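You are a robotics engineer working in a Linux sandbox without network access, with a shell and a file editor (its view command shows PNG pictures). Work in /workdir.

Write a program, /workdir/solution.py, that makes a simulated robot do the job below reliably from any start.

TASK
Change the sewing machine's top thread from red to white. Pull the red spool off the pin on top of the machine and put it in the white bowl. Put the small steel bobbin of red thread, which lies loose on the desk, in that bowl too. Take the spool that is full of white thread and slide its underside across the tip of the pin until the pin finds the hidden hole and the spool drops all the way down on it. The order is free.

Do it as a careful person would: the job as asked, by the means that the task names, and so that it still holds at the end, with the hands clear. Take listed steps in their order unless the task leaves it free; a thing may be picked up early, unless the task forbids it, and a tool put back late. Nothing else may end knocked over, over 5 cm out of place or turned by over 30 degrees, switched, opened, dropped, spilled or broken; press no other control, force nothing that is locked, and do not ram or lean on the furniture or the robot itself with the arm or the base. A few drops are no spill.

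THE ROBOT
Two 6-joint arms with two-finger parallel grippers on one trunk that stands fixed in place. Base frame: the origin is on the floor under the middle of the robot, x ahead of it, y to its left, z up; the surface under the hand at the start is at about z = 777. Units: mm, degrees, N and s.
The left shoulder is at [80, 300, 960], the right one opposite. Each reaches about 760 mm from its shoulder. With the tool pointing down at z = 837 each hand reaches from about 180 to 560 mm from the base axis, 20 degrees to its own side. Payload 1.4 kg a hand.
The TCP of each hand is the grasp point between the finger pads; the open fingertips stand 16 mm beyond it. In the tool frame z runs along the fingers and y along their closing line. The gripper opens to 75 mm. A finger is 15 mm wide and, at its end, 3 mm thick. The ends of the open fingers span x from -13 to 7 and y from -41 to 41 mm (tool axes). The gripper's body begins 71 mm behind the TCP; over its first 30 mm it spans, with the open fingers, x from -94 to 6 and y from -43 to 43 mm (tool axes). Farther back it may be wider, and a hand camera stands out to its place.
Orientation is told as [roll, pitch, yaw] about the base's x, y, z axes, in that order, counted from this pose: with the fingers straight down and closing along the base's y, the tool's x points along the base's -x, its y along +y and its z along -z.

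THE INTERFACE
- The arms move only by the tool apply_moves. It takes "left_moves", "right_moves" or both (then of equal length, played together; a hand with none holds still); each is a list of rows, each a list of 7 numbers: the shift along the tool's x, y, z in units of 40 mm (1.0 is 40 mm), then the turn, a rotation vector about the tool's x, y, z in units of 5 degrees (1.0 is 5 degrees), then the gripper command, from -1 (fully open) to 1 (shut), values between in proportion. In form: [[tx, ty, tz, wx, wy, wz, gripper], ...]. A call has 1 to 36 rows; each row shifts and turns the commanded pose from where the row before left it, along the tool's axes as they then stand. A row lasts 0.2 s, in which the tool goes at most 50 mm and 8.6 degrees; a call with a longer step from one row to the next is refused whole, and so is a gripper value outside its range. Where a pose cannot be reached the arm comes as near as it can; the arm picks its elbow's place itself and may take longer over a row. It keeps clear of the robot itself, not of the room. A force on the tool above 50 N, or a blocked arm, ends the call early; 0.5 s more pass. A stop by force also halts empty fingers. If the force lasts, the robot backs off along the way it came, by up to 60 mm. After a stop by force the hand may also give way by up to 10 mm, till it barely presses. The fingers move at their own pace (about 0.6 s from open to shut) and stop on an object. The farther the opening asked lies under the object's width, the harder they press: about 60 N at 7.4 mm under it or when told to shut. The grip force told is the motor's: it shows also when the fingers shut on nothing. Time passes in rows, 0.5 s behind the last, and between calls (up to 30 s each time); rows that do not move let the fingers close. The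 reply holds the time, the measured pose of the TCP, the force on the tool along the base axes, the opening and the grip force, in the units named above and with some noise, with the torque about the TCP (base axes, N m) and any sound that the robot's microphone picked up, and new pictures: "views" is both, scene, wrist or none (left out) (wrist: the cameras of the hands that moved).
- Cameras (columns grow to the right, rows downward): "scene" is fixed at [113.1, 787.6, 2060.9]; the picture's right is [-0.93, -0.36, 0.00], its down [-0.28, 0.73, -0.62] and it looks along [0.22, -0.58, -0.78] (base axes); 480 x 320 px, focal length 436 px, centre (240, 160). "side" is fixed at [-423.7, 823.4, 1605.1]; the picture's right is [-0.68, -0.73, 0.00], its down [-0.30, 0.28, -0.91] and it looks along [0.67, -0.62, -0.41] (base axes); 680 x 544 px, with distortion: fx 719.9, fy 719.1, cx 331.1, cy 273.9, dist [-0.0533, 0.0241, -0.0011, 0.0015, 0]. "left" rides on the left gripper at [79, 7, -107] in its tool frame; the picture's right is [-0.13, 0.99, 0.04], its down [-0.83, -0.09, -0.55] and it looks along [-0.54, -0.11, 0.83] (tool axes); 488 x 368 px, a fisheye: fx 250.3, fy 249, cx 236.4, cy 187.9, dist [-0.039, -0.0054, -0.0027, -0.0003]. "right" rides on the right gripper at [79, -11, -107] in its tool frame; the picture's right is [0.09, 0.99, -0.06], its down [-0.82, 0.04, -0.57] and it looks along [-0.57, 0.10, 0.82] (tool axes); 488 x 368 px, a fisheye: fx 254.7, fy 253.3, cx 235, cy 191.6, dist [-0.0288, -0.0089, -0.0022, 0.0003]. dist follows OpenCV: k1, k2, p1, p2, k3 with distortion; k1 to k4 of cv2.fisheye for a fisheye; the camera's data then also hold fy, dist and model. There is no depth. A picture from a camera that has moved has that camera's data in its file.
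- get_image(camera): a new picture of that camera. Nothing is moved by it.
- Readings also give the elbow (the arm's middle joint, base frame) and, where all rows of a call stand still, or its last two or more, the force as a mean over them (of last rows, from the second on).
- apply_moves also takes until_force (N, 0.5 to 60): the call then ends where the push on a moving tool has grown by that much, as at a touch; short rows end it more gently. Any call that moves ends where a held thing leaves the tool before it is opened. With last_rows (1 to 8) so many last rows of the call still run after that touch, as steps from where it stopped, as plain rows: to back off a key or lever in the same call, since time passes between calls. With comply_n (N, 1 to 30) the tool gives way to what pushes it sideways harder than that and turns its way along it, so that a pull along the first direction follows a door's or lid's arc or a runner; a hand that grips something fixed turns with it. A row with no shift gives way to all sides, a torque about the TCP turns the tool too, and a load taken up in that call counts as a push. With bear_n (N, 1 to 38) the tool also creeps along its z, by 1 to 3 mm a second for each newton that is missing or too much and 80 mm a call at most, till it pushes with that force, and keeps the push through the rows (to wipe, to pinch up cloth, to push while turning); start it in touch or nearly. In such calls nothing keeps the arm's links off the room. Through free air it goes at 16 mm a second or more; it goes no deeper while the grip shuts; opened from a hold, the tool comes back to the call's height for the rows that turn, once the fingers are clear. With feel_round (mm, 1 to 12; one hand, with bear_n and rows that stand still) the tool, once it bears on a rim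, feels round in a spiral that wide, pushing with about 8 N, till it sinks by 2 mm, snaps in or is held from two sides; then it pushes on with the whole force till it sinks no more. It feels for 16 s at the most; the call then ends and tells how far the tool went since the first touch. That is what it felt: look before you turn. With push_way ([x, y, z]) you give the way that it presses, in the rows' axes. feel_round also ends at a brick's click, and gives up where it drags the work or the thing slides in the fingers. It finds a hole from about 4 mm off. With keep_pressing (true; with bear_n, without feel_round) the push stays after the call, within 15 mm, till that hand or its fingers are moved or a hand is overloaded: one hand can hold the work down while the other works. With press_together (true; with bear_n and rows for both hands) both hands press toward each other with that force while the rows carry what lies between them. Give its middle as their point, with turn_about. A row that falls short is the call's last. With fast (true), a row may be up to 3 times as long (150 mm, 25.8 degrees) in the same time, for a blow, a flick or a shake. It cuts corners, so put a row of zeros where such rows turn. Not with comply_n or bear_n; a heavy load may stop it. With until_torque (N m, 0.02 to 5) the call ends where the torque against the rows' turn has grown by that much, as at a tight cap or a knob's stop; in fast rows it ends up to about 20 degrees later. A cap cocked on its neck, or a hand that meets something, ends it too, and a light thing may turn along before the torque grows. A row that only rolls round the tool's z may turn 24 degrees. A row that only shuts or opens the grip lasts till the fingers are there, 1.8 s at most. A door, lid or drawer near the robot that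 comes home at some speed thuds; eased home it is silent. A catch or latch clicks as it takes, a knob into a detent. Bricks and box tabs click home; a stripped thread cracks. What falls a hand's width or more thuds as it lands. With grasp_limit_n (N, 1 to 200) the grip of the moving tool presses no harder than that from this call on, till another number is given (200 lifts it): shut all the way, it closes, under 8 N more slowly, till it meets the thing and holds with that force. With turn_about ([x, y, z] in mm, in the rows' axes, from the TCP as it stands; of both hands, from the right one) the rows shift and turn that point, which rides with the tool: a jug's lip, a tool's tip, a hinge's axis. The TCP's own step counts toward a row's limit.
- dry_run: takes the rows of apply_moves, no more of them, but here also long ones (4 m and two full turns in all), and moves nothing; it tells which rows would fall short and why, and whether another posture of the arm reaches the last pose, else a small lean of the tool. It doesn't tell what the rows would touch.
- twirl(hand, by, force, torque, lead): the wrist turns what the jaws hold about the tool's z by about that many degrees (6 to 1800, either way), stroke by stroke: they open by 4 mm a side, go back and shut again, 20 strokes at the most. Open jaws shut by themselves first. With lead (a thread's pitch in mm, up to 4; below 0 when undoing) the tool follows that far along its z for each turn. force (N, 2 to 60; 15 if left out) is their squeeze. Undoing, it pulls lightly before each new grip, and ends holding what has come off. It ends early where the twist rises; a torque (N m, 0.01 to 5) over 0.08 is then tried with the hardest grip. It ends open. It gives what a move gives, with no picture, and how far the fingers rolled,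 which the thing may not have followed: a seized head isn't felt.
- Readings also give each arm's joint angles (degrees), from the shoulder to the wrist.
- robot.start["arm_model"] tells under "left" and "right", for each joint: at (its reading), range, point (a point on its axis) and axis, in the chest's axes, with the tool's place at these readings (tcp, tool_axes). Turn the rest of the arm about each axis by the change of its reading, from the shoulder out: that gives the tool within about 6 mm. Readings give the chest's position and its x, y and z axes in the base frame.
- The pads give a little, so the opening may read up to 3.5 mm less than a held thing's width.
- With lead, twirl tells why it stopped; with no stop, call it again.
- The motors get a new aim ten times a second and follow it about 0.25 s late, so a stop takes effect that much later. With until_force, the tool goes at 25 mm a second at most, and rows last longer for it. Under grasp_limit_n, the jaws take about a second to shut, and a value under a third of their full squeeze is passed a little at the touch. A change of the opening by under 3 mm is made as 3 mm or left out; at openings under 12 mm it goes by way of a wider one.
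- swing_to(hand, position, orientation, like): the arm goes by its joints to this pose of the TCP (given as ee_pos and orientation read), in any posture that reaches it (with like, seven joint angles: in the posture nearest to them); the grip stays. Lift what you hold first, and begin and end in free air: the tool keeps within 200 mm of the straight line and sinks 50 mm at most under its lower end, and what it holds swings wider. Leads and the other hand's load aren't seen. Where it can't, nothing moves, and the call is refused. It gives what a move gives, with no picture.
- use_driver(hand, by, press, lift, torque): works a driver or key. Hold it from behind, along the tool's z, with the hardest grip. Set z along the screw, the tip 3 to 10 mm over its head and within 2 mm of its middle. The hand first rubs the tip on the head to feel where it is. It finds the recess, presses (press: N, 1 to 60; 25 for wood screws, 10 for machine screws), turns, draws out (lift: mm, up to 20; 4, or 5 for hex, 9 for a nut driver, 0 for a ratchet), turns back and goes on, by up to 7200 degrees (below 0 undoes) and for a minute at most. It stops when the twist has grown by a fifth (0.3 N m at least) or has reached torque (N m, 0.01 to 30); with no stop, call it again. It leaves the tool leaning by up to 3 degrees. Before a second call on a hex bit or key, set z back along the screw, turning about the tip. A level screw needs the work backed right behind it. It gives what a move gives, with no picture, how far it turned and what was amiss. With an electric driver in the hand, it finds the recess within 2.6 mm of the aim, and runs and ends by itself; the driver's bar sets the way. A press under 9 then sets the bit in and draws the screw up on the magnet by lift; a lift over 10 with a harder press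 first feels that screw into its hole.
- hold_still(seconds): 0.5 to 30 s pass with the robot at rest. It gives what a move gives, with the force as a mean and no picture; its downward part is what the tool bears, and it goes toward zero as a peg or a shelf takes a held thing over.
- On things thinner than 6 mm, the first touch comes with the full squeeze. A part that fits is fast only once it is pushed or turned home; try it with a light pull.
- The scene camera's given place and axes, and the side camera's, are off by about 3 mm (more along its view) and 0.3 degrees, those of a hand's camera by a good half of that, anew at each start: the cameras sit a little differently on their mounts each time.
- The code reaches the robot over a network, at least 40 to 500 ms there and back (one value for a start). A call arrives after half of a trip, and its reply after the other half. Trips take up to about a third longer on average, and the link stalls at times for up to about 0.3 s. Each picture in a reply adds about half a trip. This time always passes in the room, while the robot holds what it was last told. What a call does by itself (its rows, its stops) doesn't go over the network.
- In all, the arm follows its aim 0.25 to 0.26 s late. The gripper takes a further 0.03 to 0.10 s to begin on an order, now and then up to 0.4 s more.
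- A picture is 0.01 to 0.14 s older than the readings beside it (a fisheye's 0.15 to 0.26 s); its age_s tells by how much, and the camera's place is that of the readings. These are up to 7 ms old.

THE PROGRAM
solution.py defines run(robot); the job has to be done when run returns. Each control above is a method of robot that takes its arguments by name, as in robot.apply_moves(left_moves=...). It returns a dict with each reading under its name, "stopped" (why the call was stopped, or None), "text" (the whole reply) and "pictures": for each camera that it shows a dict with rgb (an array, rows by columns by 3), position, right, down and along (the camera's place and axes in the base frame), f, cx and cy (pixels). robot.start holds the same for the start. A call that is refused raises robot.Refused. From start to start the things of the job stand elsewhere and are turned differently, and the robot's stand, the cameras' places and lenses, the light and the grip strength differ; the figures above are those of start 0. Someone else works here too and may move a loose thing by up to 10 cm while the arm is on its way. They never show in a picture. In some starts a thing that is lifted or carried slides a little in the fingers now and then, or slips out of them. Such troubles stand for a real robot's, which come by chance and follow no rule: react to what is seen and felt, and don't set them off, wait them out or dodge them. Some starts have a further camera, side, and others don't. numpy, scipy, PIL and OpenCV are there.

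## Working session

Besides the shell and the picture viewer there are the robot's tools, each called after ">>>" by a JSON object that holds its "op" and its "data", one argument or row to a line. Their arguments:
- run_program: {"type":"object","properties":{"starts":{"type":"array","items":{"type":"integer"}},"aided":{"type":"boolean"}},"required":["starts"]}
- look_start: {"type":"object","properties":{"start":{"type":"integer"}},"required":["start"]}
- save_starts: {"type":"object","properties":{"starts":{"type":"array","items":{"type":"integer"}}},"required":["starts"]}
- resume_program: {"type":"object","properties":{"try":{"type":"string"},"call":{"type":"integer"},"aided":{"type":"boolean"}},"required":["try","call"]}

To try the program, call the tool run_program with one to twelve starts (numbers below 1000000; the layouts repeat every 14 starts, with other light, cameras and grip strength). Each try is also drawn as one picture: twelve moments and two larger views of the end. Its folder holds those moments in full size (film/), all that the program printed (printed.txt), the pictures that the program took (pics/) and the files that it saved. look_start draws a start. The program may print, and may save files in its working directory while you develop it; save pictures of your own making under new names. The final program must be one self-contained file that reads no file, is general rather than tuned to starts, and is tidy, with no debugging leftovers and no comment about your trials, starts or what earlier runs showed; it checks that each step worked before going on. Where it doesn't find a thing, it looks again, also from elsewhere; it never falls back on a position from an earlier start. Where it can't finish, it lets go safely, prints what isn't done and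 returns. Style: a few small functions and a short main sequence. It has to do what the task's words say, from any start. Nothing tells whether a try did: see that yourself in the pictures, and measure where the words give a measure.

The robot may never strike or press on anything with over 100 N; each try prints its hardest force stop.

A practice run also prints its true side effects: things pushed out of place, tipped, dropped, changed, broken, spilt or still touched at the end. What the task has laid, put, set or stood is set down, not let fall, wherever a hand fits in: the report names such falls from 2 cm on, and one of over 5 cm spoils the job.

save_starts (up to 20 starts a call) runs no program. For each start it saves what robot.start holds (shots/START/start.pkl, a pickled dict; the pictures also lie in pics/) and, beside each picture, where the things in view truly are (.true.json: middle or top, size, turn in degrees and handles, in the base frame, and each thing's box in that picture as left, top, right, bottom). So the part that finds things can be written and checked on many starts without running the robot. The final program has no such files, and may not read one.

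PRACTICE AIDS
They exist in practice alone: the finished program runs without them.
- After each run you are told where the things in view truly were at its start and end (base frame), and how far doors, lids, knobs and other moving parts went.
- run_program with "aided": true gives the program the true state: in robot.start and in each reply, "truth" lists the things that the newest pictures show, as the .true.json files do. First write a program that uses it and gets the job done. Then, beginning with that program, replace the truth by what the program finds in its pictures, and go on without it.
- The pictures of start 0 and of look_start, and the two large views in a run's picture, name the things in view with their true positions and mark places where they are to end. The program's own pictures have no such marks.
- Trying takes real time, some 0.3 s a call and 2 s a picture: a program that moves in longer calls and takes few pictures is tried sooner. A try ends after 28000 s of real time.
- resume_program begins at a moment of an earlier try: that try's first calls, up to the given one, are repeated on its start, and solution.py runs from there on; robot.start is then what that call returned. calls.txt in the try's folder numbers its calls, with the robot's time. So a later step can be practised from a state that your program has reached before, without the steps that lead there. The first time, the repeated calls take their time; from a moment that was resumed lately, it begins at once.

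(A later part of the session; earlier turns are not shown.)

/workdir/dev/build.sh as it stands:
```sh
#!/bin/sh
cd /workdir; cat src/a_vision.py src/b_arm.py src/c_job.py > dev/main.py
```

```bash
cd /workdir && cat src/a_vision.py && cat dev/harness.py && cat dev/stub.py && cat dev/show.sh
```

```text
"""Change a sewing machine's top thread from red to white.

Units are mm and degrees. A pose is a 4x4 matrix; most functions also take stacks of them.
Shapes are given at their nominal size and are multiplied by the measured scale.
"""
from dataclasses import dataclass

import cv2
import numpy as np
from numpy.linalg import inv, norm
from scipy.optimize import least_squares
from scipy.spatial.transform import Rotation

RNG = np.random.default_rng(0)
X, Y, Z = np.eye(3)


class Trouble(Exception):
    """A step did not work."""


# ---------------------------------------------------------------- geometry

def unit(vectors):
    return vectors / (norm(vectors, axis=-1, keepdims=True) + 1e-9)


def ramp(values, low, high):
    return np.clip((values - low) / (high - low), 0, 1)


def grid(*ranges):
    """All combinations of the ranges, one in each row."""
    return np.stack(np.meshgrid(*ranges, indexing="ij"), -1).reshape(-1, len(ranges)).astype(float)


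def shift(offsets):
    poses = np.tile(np.eye(4), np.shape(offsets)[:-1] + (1, 1))
    poses[..., :3, 3] = offsets
    return poses


def turn(axis, degrees):
    matrices = Rotation.from_rotvec(np.outer(degrees, axis), degrees=True).as_matrix()
    poses = np.tile(np.eye(4), np.shape(degrees) + (1, 1))
    poses[..., :3, :3] = matrices.reshape(np.shape(degrees) + (3, 3))
    return poses


def rise(heights):
    return shift(np.multiply.outer(heights, Z))


def origin(poses):
    return poses[..., :3, 3]


def placed(poses, points):
    """Rows of points, carried from the poses' own axes into the outer ones."""
    return points @ np.swapaxes(poses[..., :3, :3], -1, -2) + poses[..., None, :3, 3]


def rated(score, crowd):
    return np.concatenate([score(crowd[first:first + 2000]) for first in range(0, len(crowd), 2000)])


def maximise(score, guess, spread, samples=300, rounds=30):
    """The best score within guess +- spread and where it lies: a random scan, then evolution."""
    low, high = np.subtract(guess, spread), np.add(guess, spread)
    crowd = RNG.uniform(low, high, (samples, len(spread)))
    crowd[0] = guess
    marks = rated(score, crowd)
    for _ in range(rounds):
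        best = np.argsort(-marks)[:25]
        a, b, c = crowd[RNG.choice(best, (3, 50))]
        young = np.clip(a + 0.7 * (b - c), low, high)
        crowd, marks = np.vstack([crowd[best], young]), np.r_[marks[best], score(young)]
    return marks.max(), crowd[marks.argmax()]


def best_of(findings):
    return max(findings, key=lambda finding: finding[0])


def scan(score, guesses, spread):
    """The best score around the most promising of many guesses, and where it lies."""
    promising = guesses[np.argsort(-rated(score, guesses))[:6]]
    return best_of(maximise(score, guess, spread) for guess in promising)


# ---------------------------------------------------------------- pictures

PALE, REDDISH, DARK = np.diag([4.0, 3.0, 3.0])
TINTS = np.float32([(-1, 0, 1), (1, -1, 0), (-1 / 3, -1 / 3, -1 / 3)]).T
WHITE, GREEN, RED, WOOD = range(4)


def sample(image, pixels):
    """The image at these pixels; not a number outside it."""
    rows = np.float32(pixels - 0.5).reshape(len(pixels), -1, 2)
    values = cv2.remap(image, rows, None, cv2.INTER_LINEAR, borderValue=[np.nan] * 3)
    return values.reshape(pixels.shape[:-1] + (3,))


class View:
    """A picture with its camera. Its tints tell how pale, reddish and dark each pixel is."""

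    def __init__(self, picture, correction=np.eye(4)):
        pose = shift(picture["position"])
        pose[:3, :3] = np.transpose([picture[axis] for axis in ("right", "down", "along")])
        self.pose, self.picture = correction @ pose, picture
        rgb = np.float32(picture["rgb"])
        lowest = np.where(rgb.max(2) < 250, rgb.min(2), 0)
        white = np.median(rgb[lowest >= np.percentile(lowest, 95)], 0) + 1
        rgb = cv2.GaussianBlur(rgb, (0, 0), 0.7) * white.mean() / white + 20
        self.tints = np.log(rgb) @ TINTS
        self.contrasts = rgb / cv2.GaussianBlur(rgb, (0, 0), 6) @ TINTS

    def project(self, points):
        lens = self.picture
        local = (points - origin(self.pose)) @ self.pose[:3, :3]
        aside = np.hypot(local[..., 0], local[..., 1]) + 1e-9
        radius, terms = np.arctan2(aside, local[..., 2]), list(lens.get("dist", []))
        if lens.get("model") != "fisheye":
            radius, terms = np.tan(np.minimum(radius, 1)), terms[:2]
        radius = np.minimum(radius, 1.5)
        radius *= np.polyval(terms[::-1] + [1], radius ** 2)
        focal = lens["f"], lens.get("fy", lens["f"])
        return local[..., :2] * (radius / aside)[..., None] * focal + (lens["cx"], lens["cy"])

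    def colours(self, points, colour):
        """How white, green, red or wooden these points look, from 0 to 1."""
        pale, reddish, dark = np.moveaxis(sample(self.tints, self.project(points)), -1, 0)
        green, red, wood = ramp(-reddish, 0.04, 0.14), ramp(reddish, 0.35, 0.6), ramp(-pale, 0.12, 0.35)
        return ((1 - green) * (1 - wood) * ramp(-dark, 4.4, 5.2), green, red, wood * (1 - ramp(reddish, 0.6, 0.7)))[colour]


# ---------------------------------------------------------------- the things

def loop(radii, angles, heights):
    """A closed line on a body of revolution, through five corners. Angle 0 faces the camera."""
    radius, angle, height = (np.interp(np.linspace(0, 4, 33), range(5), np.broadcast_to(corners, 5))
                             for corners in (radii, np.radians(angles), heights))
    return np.c_[radius * np.cos(angle), radius * np.sin(angle), height]


def disc(radius, height):
    return loop(radius, [0, 90, 180, 270, 360], height)


def band(radius, half):
    return loop(radius, [86, -86, -86, 86, 86], np.multiply(half, [1, 1, -1, -1, 1]))


def outline(radius, half):
    return loop(radius, [86, 274, 274, 446, 446], np.multiply(half, [1, 1, -1, -1, 1]))


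@dataclass(frozen=True, eq=False)
class Thing:
    """A body of revolution about its z; its patches are (border, how it differs from around)."""
    name: str
    radius: float
    half: float
    patches: tuple


RED_SPOOL = Thing("red spool", 13.5, 25.1, ((band(12.8, 22), REDDISH),))
GROOVES = [(band(13, 0.7) + (0, 0, height), 2 * DARK) for height in (-21.8, 21.8)]
WHITE_SPOOL = Thing("white spool", 13.5, 25.1, ((outline(13.1, 25.1), PALE), (disc(4, 25.1), DARK), *GROOVES))
BOBBIN = Thing("bobbin", 10.2, 5.8,
               ((disc(10.2, 5.8), PALE), (disc(3, 5.8), DARK), (band(9.3, 5), REDDISH)))
BOWL = Thing("bowl", 59.5, 20.7, ((disc(59.5, 20), PALE - DARK / 3),))
PIN = Thing("pin", 2.5, 23, ((outline(2.5, 23), DARK),))


def likeness(view, thing, scale, poses, any_edge=0.3):
    """How well the picture shows the thing's borders at each pose, from 0 to 1."""
    to_eye, axes = origin(view.pose - poses), poses[:, :3, 2]
    axes = np.where(np.sum(axes * to_eye, 1, keepdims=True) < 0, -axes, axes)
    across = unit(np.cross(axes, to_eye))
    frames = scale * np.stack([np.cross(across, axes), across, axes], 1)
    total, weights = 0, 1e-9
    for border, contrast in thing.patches:
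        pixels = view.project(origin(poses)[:, None] + border @ frames)
        middle, step = (pixels[:, 1:] + pixels[:, :-1]) / 2, np.diff(pixels, axis=1)
        inward, length = unit(step[..., ::-1] * [1, -1]), norm(step, axis=-1) + 1e-9
        change = sample(view.contrasts, middle + 1.3 * inward) - sample(view.contrasts, middle - 1.3 * inward)
        edge = np.nan_to_num(np.maximum(change @ contrast, 0) + np.minimum(2 * abs(change[..., 2]), any_edge))
        weight = np.sqrt(np.maximum(-np.sum(np.sum(middle * inward, -1) * length, 1), 0))
        total = total + weight * np.average(edge / (edge + 0.7), 1, length)
        weights = weights + weight
    return total / weights


def fit(view, thing, scale, guess, spread, samples, any_edge=0.3):
    """Likeness and pose of the thing, sought along the guess's x, y, z and turned about its x and y."""
    def poses(steps):
        return guess @ shift(steps[..., :3]) @ turn(X, steps[..., 3]) @ turn(Y, steps[..., 4])

    def score(steps):
        return likeness(view, thing, scale, poses(steps), any_edge) - 0.02 * np.sum((steps / np.maximum(spread, 1)) ** 2, 1)

    mark, step = maximise(score, 0, spread, samples)
    return mark, poses(step)


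# The machine's frame lies on the desk under the pin: x to its back, y to its needle end.
PIN_FOOT, PIN_LENGTH = 286, 46
SEAT_HEIGHT = PIN_FOOT + RED_SPOOL.half
DESK_HEIGHT = 750
MACHINE_BOXES = np.array([
    [(-94, -72, 0), (78, 308, 74)],       # bed
    [(-78, -66, 74), (55, 52, 268)],      # column
    [(-64, -60, 135), (48, 312, 284)],    # arm and head
    [(-75, 220, 74), (20, 312, 230)],     # needle and buttons
    [(-95, -32, 110), (-78, 16, 237)],    # dials
    [(-3, -3, 284), (3, 3, 332)],         # pin
    [(-50, -99, 189), (30, -66, 269)],    # hand wheel
    [(-108, -30, 35), (-97, 270, 76)]])   # slider and cover handle
MACHINE_PAINT = [  # points, the way they face, their colour
    (grid([-52, 22], [-52, 50, 110, 170, 220, 272], [283]), Z, WHITE),
    (grid([-50, -32, -15, 2, 20], [291], [281]), Z, GREEN),
    (grid([-48, -12, 24], [300], [175, 220, 265]), Y, GREEN),
    (grid([-66], [228, 285], [205, 262]), -X, GREEN),
    (grid([-20, -5, 10], [-88], [258]), Z, GREEN),
    (grid([-22, 12], [-97], [215, 240]), -Y, GREEN),
    (grid([-90], [-16, 0], [135, 213]), -X, GREEN),
    (grid([0], [0], [296, 303, 310]), Z, RED),
    (grid([-78], range(-50, 230, 45), [74]), Z, WHITE),
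    (grid([-108], range(-50, 300, 56), [0]), -X, WOOD),
    (grid([100], range(-50, 300, 68), [74]), Z, WOOD),
    (grid([-80, -30, 50], [-90], [0]), -Y, WOOD),
    (grid([-80, -10, 60], [325], [0]), Y, WOOD)]


def machine_likeness(views, frames, scales):
    """How well the machine's colours appear in the views for each frame and scale."""
    marks = 0
    for view in views:
        for points, facing, colour in MACHINE_PAINT:
            points = placed(frames, np.multiply.outer(scales, points))
            slant = np.einsum("npk,nk->np", unit(origin(view.pose) - points), frames[:, :3, :3] @ facing)
            agreement = (view.colours(points, colour) - 0.3) * (1 if colour in (WHITE, WOOD) else 2)
            marks = marks + np.nansum(agreement * ramp(slant, 0, 0.15), 1)
    return marks


def find_machine(views):
    """The machine's rough frame and scale, sought all over the room ahead of the robot."""
    def unpack(steps):
        x, y, yaw, scale = steps.T
        middle = shift(np.c_[x, y, DESK_HEIGHT * scale]) @ turn(Z, yaw)
        return middle @ shift(np.outer(scale, -120 * Y)), scale

    def score(steps):
        return machine_likeness(views, *unpack(steps))

    coarse = grid(range(250, 950, 18), range(-750, 751, 18), range(-70, 71, 7), [0.96, 1.04])
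    frames, scales = unpack(scan(score, coarse, [40, 40, 10, 0.06])[1][None])
    return frames[0], scales[0]
"""Wraps dev/main.py with logging (log.txt), and saves each view (v_NNN.pkl) with overlays (o_NNN.png)."""
import sys,pickle,time,traceback,functools
import numpy as np, cv2
import main as M
np.set_printoptions(precision=1,suppress=True,linewidth=220)
S=dict(n=0,calls=0,depth=0,truth={},clock=0,work=None)
def log(*a):
    with open('log.txt','a') as f: print(f"{S['clock']:5.0f}",' '*S['depth'],*a,file=f)
class Proxy:
    def __init__(s,r): s._r=r
    def __getattr__(s,k):
        v=getattr(s._r,k)
        if k not in ('apply_moves','get_image','hold_still'): return v
        def f(**a):
            r=v(**a); S['calls']+=1; S['clock']=r.get('clock',S['clock'])
            for t in r.get('truth') or []: S['truth'][t['name']]=t
            if k=='apply_moves':
                extra=[l for l in r['text'].split('\n') if l and not l.startswith(('left_','right_','chest','clock','left joints','right joints','stops so far'))]
                if extra or r['stopped']: log('!!',' | '.join(extra))
            return r
        return f
def pose_text(p): return f"{p[:3,3]} tilt {np.degrees(np.arccos(np.clip(abs(p[2,2]),0,1))):.0f} hd {np.degrees(np.arctan2(-p[0,1],p[1,1])):.0f}"
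def overlay(view,thing,scale,pose,mark):
    if not hasattr(view,'n'): return
    if not hasattr(view,'im'): view.im=np.ascontiguousarray(view.picture['rgb'][...,::-1])
    c=pose[:3,3]; a=pose[:3,2]; e=view.pose[:3,3]-c; a=a if a@e>0 else -a; y=M.unit(np.cross(a,e)); F=scale*np.stack([np.cross(y,a),y,a])
    for p in view.project(c+M.outline(thing.radius,thing.half)@F)[::2]: cv2.circle(view.im,(int(p[0]),int(p[1])),1,(0,255,0),-1)
    cv2.putText(view.im,f'{thing.name[:3]} {mark:.2f}',(int(p[0]),int(p[1])+14),0,.45,(255,0,0)); cv2.imwrite(f'o_{view.n:03d}.png',view.im)
def wrap(owner,name,after=None,before=None):
    if not hasattr(owner,name): return
    f=getattr(owner,name)
    @functools.wraps(f)
    def g(*a,**k):
        if before: before(*a,**k); S['depth']+=1
        try: r=f(*a,**k)
        except M.Trouble as e:
            if not hasattr(e,'told'): log('TROUBLE',name,e); e.told=1
            raise
        finally:
            if before: S['depth']-=1
        if after: after(r,*a,**k)
        return r
    setattr(owner,name,g)
def on_view(v,hand):
    S['n']+=1; v.n=S['n']; w=S['work']; S['view']=v
    pickle.dump(dict(picture=v.picture,pose=v.pose,tool=hand.pose(),side=hand.side,told=hand.posture()-hand.error,gap=hand.read('finger_gap'),truth=dict(S['truth']),seat=w.seat,scale=w.scale),open(f'v_{v.n:03d}.pkl','wb'))
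    cv2.imwrite(f'o_{v.n:03d}.png',v.picture['rgb'][...,::-1])
def on_fit(r,view,thing,scale,guess,*a,**k):
    overlay(view,thing,scale,r[1],r[0]); d=np.linalg.inv(guess)@r[1]
    log(f'fit v{view.n} {thing.name} {r[0]:.2f} off {d[:3,3]} turn {np.degrees(np.arctan2(d[0,2],d[2,2])):.1f} dist {np.linalg.norm((r[1]-view.pose)[:3,3]):.0f}')
    pickle.dump(('fit',view.n,thing.name,scale,guess,a,r),open('calls.pkl','ab'))
def on_desk(r,work,view,thing,around,radius,*a,**k):
    overlay(view,thing,work.scale,r[1],r[0]); log(f'desk v{view.n} {thing.name} {r[0]:.2f} {pose_text(r[1])} off {(r[1][:3,3]-around)[:2]} dz {r[1][2,3]-work.frame[2,3]-work.scale*M.extent(thing,r[1][2,2]):.1f}')
    pickle.dump(('desk',view.n,thing.name,work.scale,around,radius,r),open('calls.pkl','ab'))
def on_move(r,hand,target,*a,**k): log(f'move {hand.side[0]} {pose_text(target)} err {(hand.pose()-target)[:3,3]} F {hand.read("ft_force")} gap {hand.read("finger_gap")}')
def on_play(r,hand,rows,**k):
    with open('trace.txt','a') as f: print(S['calls'],f"{S['clock']:.0f}",hand.side[0],len(rows),'aim',hand.aim,'lag',hand.aim-hand.told_posture(),'tcp',hand.arm_axes()@M.origin(M.pose_of(hand.aim)-M.pose_of(hand.told_posture())),'F',hand.arm_axes()@hand.read('ft_force'),file=f)
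def on_machine(r,views):
    pickle.dump([v.picture for v in views],open('machine.pkl','wb'))
    t=S['truth'].get('red thread spool'); p=S['truth'].get('spool pin'); seat=(r[0]@M.rise(r[1]*M.SEAT_HEIGHT))
    log('machine',pose_text(seat),f'scale {r[1]:.3f}','true',t and t['centre'],p and p['yaw'])
TH={t.name:t for t in (M.RED_SPOOL,M.WHITE_SPOOL,M.BOBBIN,M.BOWL)}
def save(w,tag):
    st=dict(seat=w.seat,scale=w.scale,places={t.name:(None if p is w.seat else p) for t,p in w.places.items()},
      hands=[{k:(v.name if isinstance(v,M.Thing) else v) for k,v in vars(h).items() if k not in('robot','reply')} for h in w.hands])
    pickle.dump(st,open(f"state_{S['calls']}.pkl",'wb')); log('STATE',tag,S['calls'])
def restore(robot,path):
    st=pickle.load(open(path,'rb')); w=M.Workplace.__new__(M.Workplace); w.robot=robot; w.seat,w.scale=st['seat'],st['scale']; S['work']=w
    w.places={TH[k]:(w.seat if p is None else p) for k,p in st['places'].items()}; w.hands=[]
    for d in st['hands']:
        h=M.Hand.__new__(M.Hand); vars(h).update(d); h.load=TH.get(h.load); h.robot=robot; h.reply=robot.start; w.hands.append(h)
    return w
def before_slide(w,h,tip,*a):
    S['trace']=[]; S['tip']=tip; t=S['truth']; log('slide from',h.arm_axes()@(M.underside(w,h)-tip[:3,3]),'true centre',t and h.arm_axes()@np.subtract(t['white thread spool']['centre'],t['spool pin']['top']),t and t['white thread spool'].get('tilt'),'posture',h.posture())
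def on_nudge(r,h,*a,**k):
    if 'trace' in S: S['trace'].append('%.0f,%.0f,%.0f'%tuple(h.arm_axes()@(M.underside(S['work'],h)-S['tip'][:3,3])))
def after_slide(r,w,h,*a): log('slid',r,' '.join(S.pop('trace')).replace('-0','0'),h.read('ft_force'))
def install():
    wrap(M,'slide_across',after_slide,before_slide); wrap(M.Hand,'nudge',on_nudge); wrap(M,'line_up',None,lambda w,*a:save(w,'line_up'))
    wrap(M.Workplace,'__init__',lambda r,w,*a:S.update(work=w))
    wrap(M.Hand,'view',on_view); wrap(M,'fit',on_fit); wrap(M,'see_on_desk',on_desk); wrap(M.Hand,'move',on_move); wrap(M.Hand,'play',on_play); wrap(M,'find_machine',on_machine)
    wrap(M.Hand,'grip',lambda r,h,o,*a,**k:log('grip',h.side[0],o,'gap',h.read('finger_gap'),h.read('finger_force')))
    wrap(M,'calibrate',lambda r,w,h,*a,**k:log('calibrated',h.side,h.error[3:],'spool',(w.seat-h.root+h.told_root)[:3,3],f'scale {w.scale:.3f}'),lambda w,h,*a,**k:log('calibrate',h.side))
    for n in ('survey','pick','fetch','put_in_bowl','put_on_pin','let_go','lay_down','recover','slide_on','attempt'):
        wrap(M,n,None,lambda *a,n=n,**k:log(n,*[x.name for x in a if isinstance(x,M.Thing)]))
    wrap(M,'best_goal',lambda r,*a,**k:log(f'goal {r[0]:.2f} {pose_text(r[1]@r[2])}')); wrap(M,'best_grip',lambda r,*a,**k:log(f'grip? {r[0]:.2f} {r[3].side[0]} {pose_text(r[1]@r[2])}'))
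def run(robot):
    install(); t=time.process_time()
    for x in robot.start.get('truth') or []: S['truth'][x['name']]=x
    try: M.run(Proxy(robot))
    except Exception: log(traceback.format_exc()); print(traceback.format_exc()[-80:])
    log(f'end cpu {time.process_time()-t:.0f}')
import sys
sys.path.insert(0, '/workdir/dev')
from harness import run
#!/bin/sh
# show.sh START [grep pattern to drop]
d=$(ls -d /workdir/runs/*_start$1 | tail -1); echo $d
awk '/calibrate /{c=1} /calibrated/{c=0} /survey/{s=1} /put_|fetch/{s=0} !(c&&/fit/) && !(s&&/desk/&&/ 0\.[0-4]. /)' $d/log.txt | grep -v '^ *File\|^      \|^    [a-zA-Z_~]\|^$' | grep -v "${2:-zzzz}" | sed 's/  */ /g' | cut -c1-${3:-190}
```

```bash
cd /workdir && sh dev/build.sh && ls runs | tail -8
```

```text
016_start9
017_start1
017_start13
018_start1
018_start13
018_start2
018_start9
019_start1
```

>>> {"op": "run_program", "data": {
  "starts": [4,5,6,7],
  "aided": true
}}

```text
start 4: the program ran to its end; ended at 287 s after 162 calls; force stops 0; side effects: none; picture: runs/020_start4/film.png
truly, at the start (base frame, mm): red thread spool middle [546.0, -567.0, 1135.0], turned -47.0 degrees; button bowl middle [239.0, -714.0, 825.0], turned 89.0 degrees; red bobbin middle [365.0, -557.0, 809.0], turned 43.0 degrees; white thread spool middle [563.0, -311.0, 829.0], turned 86.0 degrees; spool pin top [546.0, -567.0, 1108.0], turned -47.0 degrees; speed slider middle [487.0, -473.0, 851.0], slid to 0.0 (shut 0.0, open 43.0); stitch length dial middle [477.0, -504.0, 947.0], turned to -20.0 degrees (shut -60.0, open 60.0); stitch pattern dial middle [477.0, -504.0, 1030.0], turned to -35.0 degrees (shut -35.0, open 35.0); bobbin cover middle [688.0, -318.0, 881.0], slid to 0.0 (shut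 0.0, open 34.0); sewing machine middle [632.0, -470.0, 982.0], turned -137.0 degrees; sewing machine power switch middle [455.0, -588.0, 835.0], slid to 0.0 (shut 0.0, open 11.0); start button middle [696.0, -323.0, 985.0], slid to -0.0 (shut 0.0, open 3.0); soft tape measure middle [622.0, -84.0, 803.0], its own corners [[43.0, -644.0, 803.0], [1212.0, 463.0, 803.0], [1200.0, 475.0, 803.0], [31.0, -631.0, 803.0]], 100% lying open; presser foot lever middle [694.0, -441.0, 988.0], turned to 38.0 degrees (shut 0.0, open 38.0); needle bar middle [740.0, -375.0, 951.0], slid to 0.1 (shut 0.0, open 30.0); presser foot middle [750.0, -384.0, 916.0], slid to 8.6 (shut 0.0, open 9.0)
truly, at the end (base frame, mm): red thread spool middle [237.0, -707.0, 830.0], turned -128.0 degrees; button bowl middle [239.0, -714.0, 825.0], turned 89.0 degrees; red bobbin middle [249.0, -736.0, 816.0], turned 22.0 degrees; white thread spool middle [547.0, -566.0, 1135.0], turned 41.0 degrees; spool pin top [546.0, -567.0, 1108.0], turned -47.0 degrees; stitch pattern dial middle [477.0, -504.0, 1030.0], turned to -35.0 degrees (shut -35.0, open 35.0); stitch length dial middle [477.0, -504.0, 947.0], turned to -20.0 degrees (shut -60.0, open 60.0); hand wheel middle [470.0, -624.0, 1047.0], turned to -0.0 degrees (shut 0.0, open 360.0); sewing machine middle [632.0, -470.0, 982.0], turned -137.0 degrees; speed slider middle [487.0, -473.0, 851.0], slid to 0.0 (shut 0.0, open 43.0); reverse button middle [696.0, -323.0, 1028.0], slid to -0.0 (shut 0.0, open 3.0); start button middle [696.0, -323.0, 985.0], slid to -0.0 (shut 0.0, open 3.0); sewing machine power switch middle [455.0, -588.0, 835.0], slid to 0.0 (shut 0.0, open 11.0); bobbin cover middle [688.0, -318.0, 881.0], slid to 0.0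 (shut 0.0, open 34.0); needle bar middle [740.0, -375.0, 951.0], slid to 0.1 (shut 0.0, open 30.0); presser foot middle [750.0, -384.0, 916.0], slid to 8.6 (shut 0.0, open 9.0)
truly, parts that move: speed slider slides from 0 (shut) to 43 (open) mm: 0 at the start, 0 to 0 on the way, 0 at the end; stitch length dial turns from -60 (shut) to 60 (open) degrees: -20 at the start, -20 to -20 on the way, -20 at the end; stitch pattern dial turns from -35 (shut) to 35 (open) degrees: -35 at the start, -35 to -35 on the way, -35 at the end; bobbin cover slides from 0 (shut) to 34 (open) mm: 0 at the start, 0 to 0 on the way, 0 at the end; sewing machine power switch slides from 0 (shut) to 11 (open) mm: 0 at the start, 0 to 0 on the way, 0 at the end; start button slides from 0 (shut) to 3 (open) mm: -0 at the start, -0 to -0 on the way, -0 at the end; presser foot lever turns from 0 (shut) to 38 (open) degrees: 38 at the start, 38 to 38 on the way, 38 at the end; needle bar slides from 0 (shut) to 30 (open) mm: 0.1 at the start, 0.1 to 0.1 on the way, 0.1 at the end
[True, True, True]

start 5: the program ran to its end; ended at 409 s after 164 calls; force stops 0; side effects: none; picture: runs/020_start5/film.png
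truly, at the start (base frame, mm): red thread spool middle [561.0, -21.0, 987.0], turned -2.0 degrees; button bowl middle [396.0, -207.0, 715.0], turned -105.0 degrees; red bobbin middle [357.0, -55.0, 701.0], turned -166.0 degrees; white thread spool middle [381.0, 259.0, 719.0], turned -131.0 degrees; spool pin top [561.0, -21.0, 963.0], turned -2.0 degrees; reverse button middle [503.0, 222.0, 893.0], slid to -0.0 (shut 0.0, open 3.0); start button middle [503.0, 222.0, 855.0], slid to -0.0 (shut 0.0, open 3.0); bobbin cover middle [495.0, 220.0, 764.0], slid to 0.0 (shut 0.0, open 30.0); needle bar middle [561.0, 217.0, 826.0], slid to 0.1 (shut 0.0, open 26.0); soft tape measure middle [309.0, 324.0, 696.0], its own corners [[298.0, -380.0, 696.0], [335.0, 1028.0, 696.0], [320.0, 1028.0, 696.0], [283.0, -380.0, 696.0]], 100% lying open; presser foot middle [573.0, 218.0, 795.0], slid to 7.5 (shut 0.0, open 8.0); blue test strip middle [443.0, 444.0, 696.0], its own corners [[370.0, 396.0, 696.0], [519.0, 406.0, 696.0], [516.0, 490.0, 696.0], [366.0, 480.0, 696.0]], 100% lying open; hand wheel middle [549.0, -104.0, 910.0], turned to 0.0 degrees (shut 0.0, open 360.0); sewing machine middle [554.0, 92.0, 853.0], turned -92.0 degrees; stitch pattern dial middle [479.0, -25.0, 895.0], turned to -35.0 degrees (shut -35.0, open 35.0); sewing machine power switch middle [518.0, -90.0, 724.0], slid to 0.0 (shut 0.0, open 9.0)
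truly, at the end (base frame, mm): red thread spool middle [404.0, -205.0, 726.0], turned -8.0 degrees; button bowl middle [396.0, -207.0, 715.0], turned -105.0 degrees; red bobbin middle [380.0, -223.0, 712.0], turned 115.0 degrees; white thread spool middle [381.0, 259.0, 719.0], turned -131.0 degrees; spool pin top [561.0, -21.0, 963.0], turned -2.0 degrees; reverse button middle [503.0, 222.0, 893.0], slid to -0.0 (shut 0.0, open 3.0); start button middle [503.0, 222.0, 855.0], slid to -0.0 (shut 0.0, open 3.0); hand wheel middle [549.0, -104.0, 910.0], turned to 0.0 degrees (shut 0.0, open 360.0); needle bar middle [561.0, 217.0, 826.0], slid to 0.1 (shut 0.0, open 26.0); bobbin cover middle [495.0, 220.0, 764.0], slid to 0.0 (shut 0.0, open 30.0); stitch pattern dial middle [479.0, -25.0, 895.0], turned to -35.0 degrees (shut -35.0, open 35.0); presser foot middle [573.0, 218.0, 795.0], slid to 7.5 (shut 0.0, open 8.0)
truly, parts that move: reverse button slides from 0 (shut) to 3 (open) mm: -0 at the start, -0 to -0 on the way, -0 at the end; start button slides from 0 (shut) to 3 (open) mm: -0 at the start, -0 to -0 on the way, -0 at the end; bobbin cover slides from 0 (shut) to 30 (open) mm: 0 at the start, 0 to 0 on the way, 0 at the end; needle bar slides from 0 (shut) to 26 (open) mm: 0.1 at the start, 0.1 to 0.1 on the way, 0.1 at the end; presser foot slides from 0 (shut) to 8 (open) mm: 7.5 at the start, 7.5 to 7.5 on the way, 7.5 at the end; hand wheel turns from 0 (shut) to 360 (open) degrees: 0 at the start, 0 to 0 on the way, 0 at the end; stitch pattern dial turns from -35 (shut) to 35 (open) degrees: -35 at the start, -35 to -35 on the way, -35 at the end; sewing machine power switch slides from 0 (shut) to 9 (open) mm: 0 at the start, 0 to 0 on the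 way, 0 at the end
[True, True, False]

start 6: the program ran to its end; ended at 280 s after 141 calls; force stops 0; side effects: spool white on the floor; tape measure on the floor; tape measure was pushed out of place; picture: runs/020_start6/film.png
truly, at the start (base frame, mm): red thread spool middle [610.0, -522.0, 1129.0], turned -46.0 degrees; button bowl middle [316.0, -663.0, 820.0], turned -52.0 degrees; red bobbin middle [453.0, -457.0, 804.0], turned 88.0 degrees; white thread spool middle [535.0, -276.0, 825.0], turned -42.0 degrees; spool pin top [610.0, -522.0, 1102.0], turned -46.0 degrees; speed slider middle [550.0, -429.0, 846.0], slid to 0.0 (shut 0.0, open 43.0); stitch length dial middle [540.0, -460.0, 942.0], turned to -20.0 degrees (shut -60.0, open 60.0); stitch pattern dial middle [540.0, -460.0, 1025.0], turned to -35.0 degrees (shut -35.0, open 35.0); sewing machine power switch middle [519.0, -544.0, 830.0], slid to 0.0 (shut 0.0, open 11.0); sewing machine middle [695.0, -426.0, 977.0], turned -136.0 degrees; hand wheel middle [534.0, -580.0, 1042.0], turned to 0.0 degrees (shut 0.0, open 360.0); bobbin cover middle [750.0, -274.0, 876.0], slid to 0.0 (shut 0.0, open 34.0); start button middle [757.0, -280.0, 980.0], slid to -0.0 (shut 0.0, open 3.0); presser foot lever middle [756.0, -397.0, 983.0], turned to 38.0 degrees (shut 0.0, open 38.0); reverse button middle [757.0, -280.0, 1022.0], slid to -0.0 (shut 0.0, open 3.0); soft tape measure middle [683.0, -42.0, 799.0], its own corners [[109.0, -601.0, 799.0], [1268.0, 505.0, 799.0], [1256.0, 518.0, 799.0], [98.0, -589.0, 799.0]], 100% lying open
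truly, at the end (base frame, mm): red thread spool middle [310.0, -654.0, 826.0], turned -113.0 degrees; button bowl middle [314.0, -661.0, 820.0], turned -53.0 degrees; red bobbin middle [327.0, -681.0, 812.0], turned 62.0 degrees; white thread spool middle [236.0, -20.0, 11.0], turned -59.0 degrees; spool pin top [610.0, -522.0, 1102.0], turned -46.0 degrees; stitch pattern dial middle [540.0, -460.0, 1025.0], turned to -35.0 degrees (shut -35.0, open 35.0); stitch length dial middle [540.0, -460.0, 942.0], turned to -20.0 degrees (shut -60.0, open 60.0); hand wheel middle [534.0, -580.0, 1042.0], turned to -0.0 degrees (shut 0.0, open 360.0); speed slider middle [550.0, -429.0, 846.0], slid to 0.0 (shut 0.0, open 43.0); sewing machine middle [695.0, -426.0, 977.0], turned -136.0 degrees; sewing machine power switch middle [519.0, -544.0, 830.0], slid to 0.0 (shut 0.0, open 11.0); reverse button middle [757.0, -280.0, 1022.0], slid to -0.0 (shut 0.0, open 3.0); presser foot lever middle [756.0, -397.0, 983.0], turned to 38.0 degrees (shut 0.0, open 38.0); start button middle [757.0, -280.0, 980.0], slid to -0.0 (shut 0.0, open 3.0); bobbin cover middle [750.0, -274.0, 876.0], slid to 0.0 (shut 0.0, open 34.0); needle bar middle [801.0, -330.0, 946.0], slid to 0.1 (shut 0.0, open 30.0)
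truly, parts that move: speed slider slides from 0 (shut) to 43 (open) mm: 0 at the start, 0 to 0 on the way, 0 at the end; stitch length dial turns from -60 (shut) to 60 (open) degrees: -20 at the start, -20 to -20 on the way, -20 at the end; stitch pattern dial turns from -35 (shut) to 35 (open) degrees: -35 at the start, -35 to -35 on the way, -35 at the end; sewing machine power switch slides from 0 (shut) to 11 (open) mm: 0 at the start, 0 to 0 on the way, 0 at the end; hand wheel turns from 0 (shut) to 360 (open) degrees: 0 at the start, 0 to 0 on the way, -0 at the end; bobbin cover slides from 0 (shut) to 34 (open) mm: 0 at the start, 0 to 0 on the way, 0 at the end; start button slides from 0 (shut) to 3 (open) mm: -0 at the start, -0 to -0 on the way, -0 at the end; presser foot lever turns from 0 (shut) to 38 (open) degrees: 38 at the start, 38 to 38 on the way, 38 at the end
Trying again: the right hand does not get down to the white spool
Trying again: the right hand does not get down to the white spool
Trying again: the right hand does not get down to the white spool
Trying again: the right hand does not get down to the white spool
Trying again: the right hand does not get down to the white spool
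Trying again: the white spool is no longer there
[True, True, False]

start 7: the program ran to its end; ended at 323 s after 155 calls; force stops 0; side effects: none; picture: runs/020_start7/film.png
truly, at the start (base frame, mm): red thread spool middle [614.0, 80.0, 1007.0], turned 2.0 degrees; button bowl middle [505.0, -96.0, 734.0], turned -135.0 degrees; red bobbin middle [466.0, 145.0, 720.0], turned 66.0 degrees; white thread spool middle [436.0, 219.0, 738.0], turned -157.0 degrees; spool pin top [614.0, 80.0, 984.0], turned 2.0 degrees; start button middle [540.0, 320.0, 875.0], slid to -0.0 (shut 0.0, open 3.0); reverse button middle [540.0, 320.0, 913.0], slid to -0.0 (shut 0.0, open 3.0); bobbin cover middle [532.0, 318.0, 784.0], slid to 0.0 (shut 0.0, open 30.0); needle bar middle [599.0, 319.0, 846.0], slid to 0.1 (shut 0.0, open 26.0); soft tape measure middle [339.0, 410.0, 715.0], its own corners [[372.0, -297.0, 715.0], [321.0, 1117.0, 715.0], [306.0, 1117.0, 715.0], [357.0, -298.0, 715.0]], 100% lying open; presser foot middle [611.0, 321.0, 814.0], slid to 7.5 (shut 0.0, open 8.0); sewing machine middle [600.0, 193.0, 873.0], turned -88.0 degrees; stitch pattern dial middle [532.0, 70.0, 915.0], turned to -35.0 degrees (shut -35.0, open 35.0); stitch length dial middle [532.0, 70.0, 842.0], turned to -20.0 degrees (shut -60.0, open 60.0); speed slider middle [517.0, 95.0, 757.0], slid to 0.0 (shut 0.0, open 38.0); blue test strip middle [466.0, 538.0, 715.0], its own corners [[396.0, 486.0, 715.0], [545.0, 505.0, 715.0], [536.0, 589.0, 715.0], [386.0, 570.0, 715.0]], 100% lying open
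truly, at the end (base frame, mm): red thread spool middle [506.0, -87.0, 733.0], turned -107.0 degrees; button bowl middle [505.0, -96.0, 734.0], turned -135.0 degrees; red bobbin middle [513.0, -116.0, 727.0], turned 63.0 degrees; white thread spool middle [612.0, 80.0, 1007.0], turned -174.0 degrees; spool pin top [614.0, 80.0, 984.0], turned 2.0 degrees; reverse button middle [540.0, 320.0, 913.0], slid to -0.0 (shut 0.0, open 3.0); start button middle [540.0, 320.0, 875.0], slid to -0.0 (shut 0.0, open 3.0); needle bar middle [599.0, 319.0, 846.0], slid to 0.1 (shut 0.0, open 26.0); bobbin cover middle [532.0, 318.0, 784.0], slid to 0.0 (shut 0.0, open 30.0); stitch pattern dial middle [532.0, 70.0, 915.0], turned to -35.0 degrees (shut -35.0, open 35.0); presser foot middle [611.0, 321.0, 814.0], slid to 7.5 (shut 0.0, open 8.0); sewing machine middle [600.0, 193.0, 873.0], turned -88.0 degrees; soft tape measure middle [339.0, 410.0, 715.0], its own corners [[372.0, -297.0, 715.0], [321.0, 1117.0, 715.0], [306.0, 1117.0, 715.0], [357.0, -298.0, 715.0]], 100% lying open; stitch length dial middle [532.0, 70.0, 842.0], turned to -20.0 degrees (shut -60.0, open 60.0)
truly, parts that move: start button slides from 0 (shut) to 3 (open) mm: -0 at the start, -0 to -0 on the way, -0 at the end; reverse button slides from 0 (shut) to 3 (open) mm: -0 at the start, -0 to -0 on the way, -0 at the end; bobbin cover slides from 0 (shut) to 30 (open) mm: 0 at the start, 0 to 0 on the way, 0 at the end; needle bar slides from 0 (shut) to 26 (open) mm: 0.1 at the start, 0.1 to 0.1 on the way, 0.1 at the end; presser foot slides from 0 (shut) to 8 (open) mm: 7.5 at the start, 7.5 to 7.5 on the way, 7.5 at the end; stitch pattern dial turns from -35 (shut) to 35 (open) degrees: -35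 at the start, -35 to -35 on the way, -35 at the end; stitch length dial turns from -60 (shut) to 60 (open) degrees: -20 at the start, -20 to -20 on the way, -20 at the end; speed slider slides from 0 (shut) to 38 (open) mm: 0 at the start, 0 to 0 on the way, 0 at the end
[True, True, True]
```

```bash
cd /workdir; sh dev/show.sh 6 'goal\|grip?' 150 | tail -75
```

```text
 176 desk v24 white spool 0.57 [ 529.8 -271.2 821.4] tilt 0 hd -0 off [-3.5 2.6] dz 0.9
 179 move r [ 526.3 -271.8 831.8] tilt 50 hd 10 err [ -7.6 13.8 -22.8] F [-4.1 -0.2 5.6] gap 52.4
 179 TROUBLE pick the right hand does not get down to the white spool
 179 recover white spool
 179 grip r 52 gap 52.4 0.1
 181 move r [ 518.7 -258. 871. ] tilt 49 hd 9 err [-12.1 9.2 -37.3] F [-4.4 0.7 -1.6] gap 52.4
 181 survey
 181 put_on_pin white spool
 181 fetch white spool
 181 pick white spool
 189 move r [ 526.3 -271.8 893.8] tilt 50 hd 10 err [ -6.3 10. -26.2] F [ 0.6 -1.1 2. ] gap 52.4
 189 desk v25 white spool 0.69 [ 533.8 -260.7 819.7] tilt 0 hd 7 off [ 4. 10.5] dz -0.8
 193 move r [ 530.2 -261.1 892.1] tilt 50 hd 7 err [ -6.2 8.9 -26.3] F [ 0. -0.8 1.5] gap 52.4
 193 desk v26 white spool 0.69 [ 533.9 -259.6 819.4] tilt 0 hd -1 off [0.1 1. ] dz -1.1
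 196 move r [ 530.3 -260.2 860.8] tilt 50 hd 9 err [ -7.9 11.6 -26. ] F [-0.9 -0.5 1.8] gap 52.4
 196 desk v27 white spool 0.58 [ 537.5 -256.2 818.5] tilt 0 hd 11 off [3.7 3.4] dz -2.0
 199 move r [ 534. -256.9 828.9] tilt 50 hd 11 err [ -7. 12.8 -19.7] F [-2. -1.2 4.6] gap 52.4
 199 TROUBLE pick the right hand does not get down to the white spool
 199 recover white spool
 199 grip r 52 gap 52.4 0.0
 201 move r [ 527. -244.1 871.2] tilt 49 hd 10 err [-11.7 9.8 -37. ] F [ 0.8 0.9 -1.8] gap 52.4
 201 survey
 201 put_on_pin white spool
 201 fetch white spool
 201 pick white spool
 210 move r [ 534. -256.9 890.9] tilt 50 hd 11 err [-12.2 9.4 -31. ] F [-4. -0.3 1.1] gap 52.4
 210 desk v28 white spool 0.66 [ 528.9 -237.8 819.7] tilt 0 hd 1 off [-8.6 18.5] dz -0.8
 214 move r [ 525.4 -238.5 892.1] tilt 50 hd 11 err [ -6.7 10.4 -25.3] F [-0.9 -1.1 1.5] gap 52.4
 214 desk v29 white spool 0.71 [ 528.2 -237.3 819.6] tilt 0 hd -10 off [-0.8 0.5] dz -1.0
 217 move r [ 524.7 -237.9 861. ] tilt 50 hd 10 err [ -7.1 12.4 -22.6] F [ 0.3 -1. 2.5] gap 52.4
 217 desk v30 white spool 0.59 [ 530.6 -235. 818.3] tilt 0 hd -1 off [2.4 2.3] dz -2.2
 220 move r [ 527.1 -235.5 828.7] tilt 50 hd 9 err [ -7.9 14.4 -19.4] F [-0.5 -0.6 3.7] gap 52.4
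 220 TROUBLE pick the right hand does not get down to the white spool
 220 recover white spool
 220 grip r 52 gap 52.4 0.2
 222 move r [ 519.2 -221.1 871.3] tilt 49 hd 10 err [-11.3 10.5 -34.8] F [ 0.7 0.1 -3.8] gap 52.4
 222 survey
 222 put_on_pin white spool
 222 fetch white spool
 222 pick white spool
 231 move r [ 527.1 -235.5 890.7] tilt 50 hd 9 err [ -9.5 8.5 -28.1] F [-2.1 -0.6 1. ] gap 52.4
 231 desk v31 white spool 0.66 [ 525.2 -215.6 819.6] tilt 0 hd -4 off [-5.4 19.4] dz -0.9
 236 move r [ 521.8 -216.6 892. ] tilt 50 hd 16 err [ -5.3 8.3 -21.5] F [ 0.1 -0.4 1.7] gap 52.4
 236 desk v32 white spool 0.72 [ 525.2 -215. 819.3] tilt 0 hd -10 off [0. 0.6] dz -1.3
 239 move r [ 521.9 -216.2 860.7] tilt 50 hd 20 err [ -8.4 11.6 -23.2] F [-3.7 0.1 2. ] gap 52.4
 239 desk v33 white spool 0.60 [ 525.9 -211.2 818.4] tilt 0 hd -15 off [0.7 3.8] dz -2.1
 242 move r [ 522.7 -212.7 828.8] tilt 50 hd 25 err [ -7.8 14.8 -20. ] F [-0.8 0.4 3.9] gap 52.4
 242 TROUBLE pick the right hand does not get down to the white spool
 242 recover white spool
 242 grip r 52 gap 52.4 0.1
 244 move r [ 514.9 -197.9 870.8] tilt 50 hd 24 err [-10. 9.5 -33.1] F [-2.6 0.5 -2.3] gap 52.4
 244 survey
 244 put_on_pin white spool
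 244 fetch white spool
 244 pick white spool
 252 move r [ 522.7 -212.7 890.8] tilt 50 hd 25 err [ -6.8 11.2 -20.4] F [-0.2 0.8 1.8] gap 52.4
 252 desk v34 white spool 0.72 [ 525.8 -204.2 819.5] tilt 0 hd -11 off [-0.2 6.9] dz -1.1
 257 move r [ 522.7 -206. 891.9] tilt 50 hd 29 err [ -5.9 8.4 -20.8] F [-0.1 -0.6 1. ] gap 52.4
 257 desk v35 white spool 0.71 [ 526. -202. 819.4] tilt 0 hd -2 off [0.3 2.3] dz -1.1
 260 move r [ 522.9 -203.6 860.8] tilt 50 hd 28 err [ -6.5 10.2 -20.6] F [ 0.1 -0.9 3.3] gap 52.4
 260 desk v36 white spool 0.62 [ 526.5 -198.4 818.8] tilt 0 hd -4 off [0.4 3.6] dz -1.8
 263 move r [ 523.3 -199.9 829.2] tilt 50 hd 26 err [ -8.3 13.2 -19.9] F [-3. -1.2 2.3] gap 52.4
 263 TROUBLE pick the right hand does not get down to the white spool
 263 recover white spool
 263 grip r 52 gap 52.4 0.2
 265 move r [ 515. -186.8 871.2] tilt 50 hd 26 err [ -9.7 8.5 -32.3] F [ 0. 0.9 -2.8] gap 52.4
 265 survey
 265 put_on_pin white spool
 265 fetch white spool
 265 pick white spool
 274 !! heard: thud, thud
 275 move r [ 523.3 -199.9 891.2] tilt 50 hd 26 err [-10.2 10.9 -24.4] F [-2.3 -0.8 0.4] gap 52.4
 275 desk v37 white spool 0.33 [ 471.3 -332.3 813.5] tilt 90 hd 47 off [ -55.2 -133.9] dz 5.3
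 275 TROUBLE pick the white spool is no longer there
 280 end cpu 75
```

```bash
cd /workdir && grep -n "white" runs/020_start5/log.txt | cut -c1-150 | head -40
```

```text
29:  101   desk v15 white spool 0.36 [732.3 -71.  764.6] tilt 90 hd 45 off [-162.6  173.9] dz 7.8
30:  101   desk v16 white spool 0.42 [ 888.5 -272.8  748.9] tilt 90 hd 173 off [177.  -92.6] dz -7.9
31:  101   desk v17 white spool 0.40 [693.7  61.4 831.2] tilt 90 hd 40 off [165.7 177. ] dz 74.4
32:  101   desk v18 white spool 0.46 [ 481.3 -228.9  764.8] tilt 90 hd 107 off [ 136.7 -178. ] dz 8.0
33:  135   desk v19 white spool 0.34 [ 972.9 -113.5  751.6] tilt 90 hd 98 off [ 77.9 131.5] dz -5.2
34:  135   desk v20 white spool 0.32 [ 820.7 -177.4  748.8] tilt 90 hd 29 off [109.2   2.8] dz -8.0
35:  135   desk v21 white spool 0.38 [533.5 -36.6 817.4] tilt 90 hd 90 off [ 5.4 78.9] dz 60.6
36:  135   desk v22 white spool 0.36 [460.9 105.1 821.1] tilt 90 hd 70 off [116.2 156. ] dz 64.3
37:  168   desk v23 white spool 0.32 [1068.9 -339.4  764.8] tilt 90 hd 146 off [174.  -94.5] dz 8.0
38:  168   desk v24 white spool 0.35 [ 870.8 -259.3  762.3] tilt 90 hd 17 off [159.3 -79. ] dz 5.5
39:  168   desk v25 white spool 0.35 [492.4  58.4 832.8] tilt 0 hd 3 off [-35.7 174. ] dz 65.3
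40:  168   desk v26 white spool 0.37 [ 480.8 -226.8  764.8] tilt 90 hd 122 off [ 136.2 -175.9] dz 8.0
126:  290  recover white spool
129:  301   fit v40 white spool 0.11 off [6.  5.9 3. ] turn -1.2 dist 164
131:  332    desk v41 white spool 0.36 [731.1 -73.7 759.2] tilt 90 hd 52 off [-163.8  171.2] dz 2.4
132:  332    desk v42 white spool 0.41 [ 858.  -268.2  760.5] tilt 90 hd 170 off [146.5 -88. ] dz 3.7
133:  332    desk v43 white spool 0.41 [696.1  60.4 827.5] tilt 90 hd 45 off [168. 176.] dz 70.7
134:  332    desk v44 white spool 0.43 [ 481.2 -228.9  764.8] tilt 90 hd 114 off [ 136.5 -178. ] dz 8.0
135:  359    desk v45 white spool 0.35 [ 963.6 -117.8  757.3] tilt 90 hd 80 off [ 68.7 127.2] dz 0.5
136:  359    desk v46 white spool 0.32 [ 825.1 -175.9  748.8] tilt 90 hd 29 off [113.6   4.3] dz -8.0
137:  359    desk v47 white spool 0.38 [ 527.  -183.2  771.1] tilt 0 hd -1 off [ -1.1 -67.6] dz 3.6
138:  359    desk v48 white spool 0.36 [463.  109.9 821.5] tilt 90 hd 71 off [118.3 160.8] dz 64.7
139:  393    desk v49 white spool 0.32 [1070.9 -338.6  764.6] tilt 90 hd 145 off [176.  -93.7] dz 7.8
140:  393    desk v50 white spool 0.35 [757.4 -68.4 748.9] tilt 90 hd 33 off [ 45.9 111.8] dz -7.9
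141:  393    desk v51 white spool 0.37 [ 590.1 -197.3  756.2] tilt 90 hd 81 off [ 62.  -81.7] dz -0.6
142:  393    desk v52 white spool 0.37 [ 480.5 -223.8  748.8] tilt 90 hd 126 off [ 135.8 -172.9] dz -8.0
```

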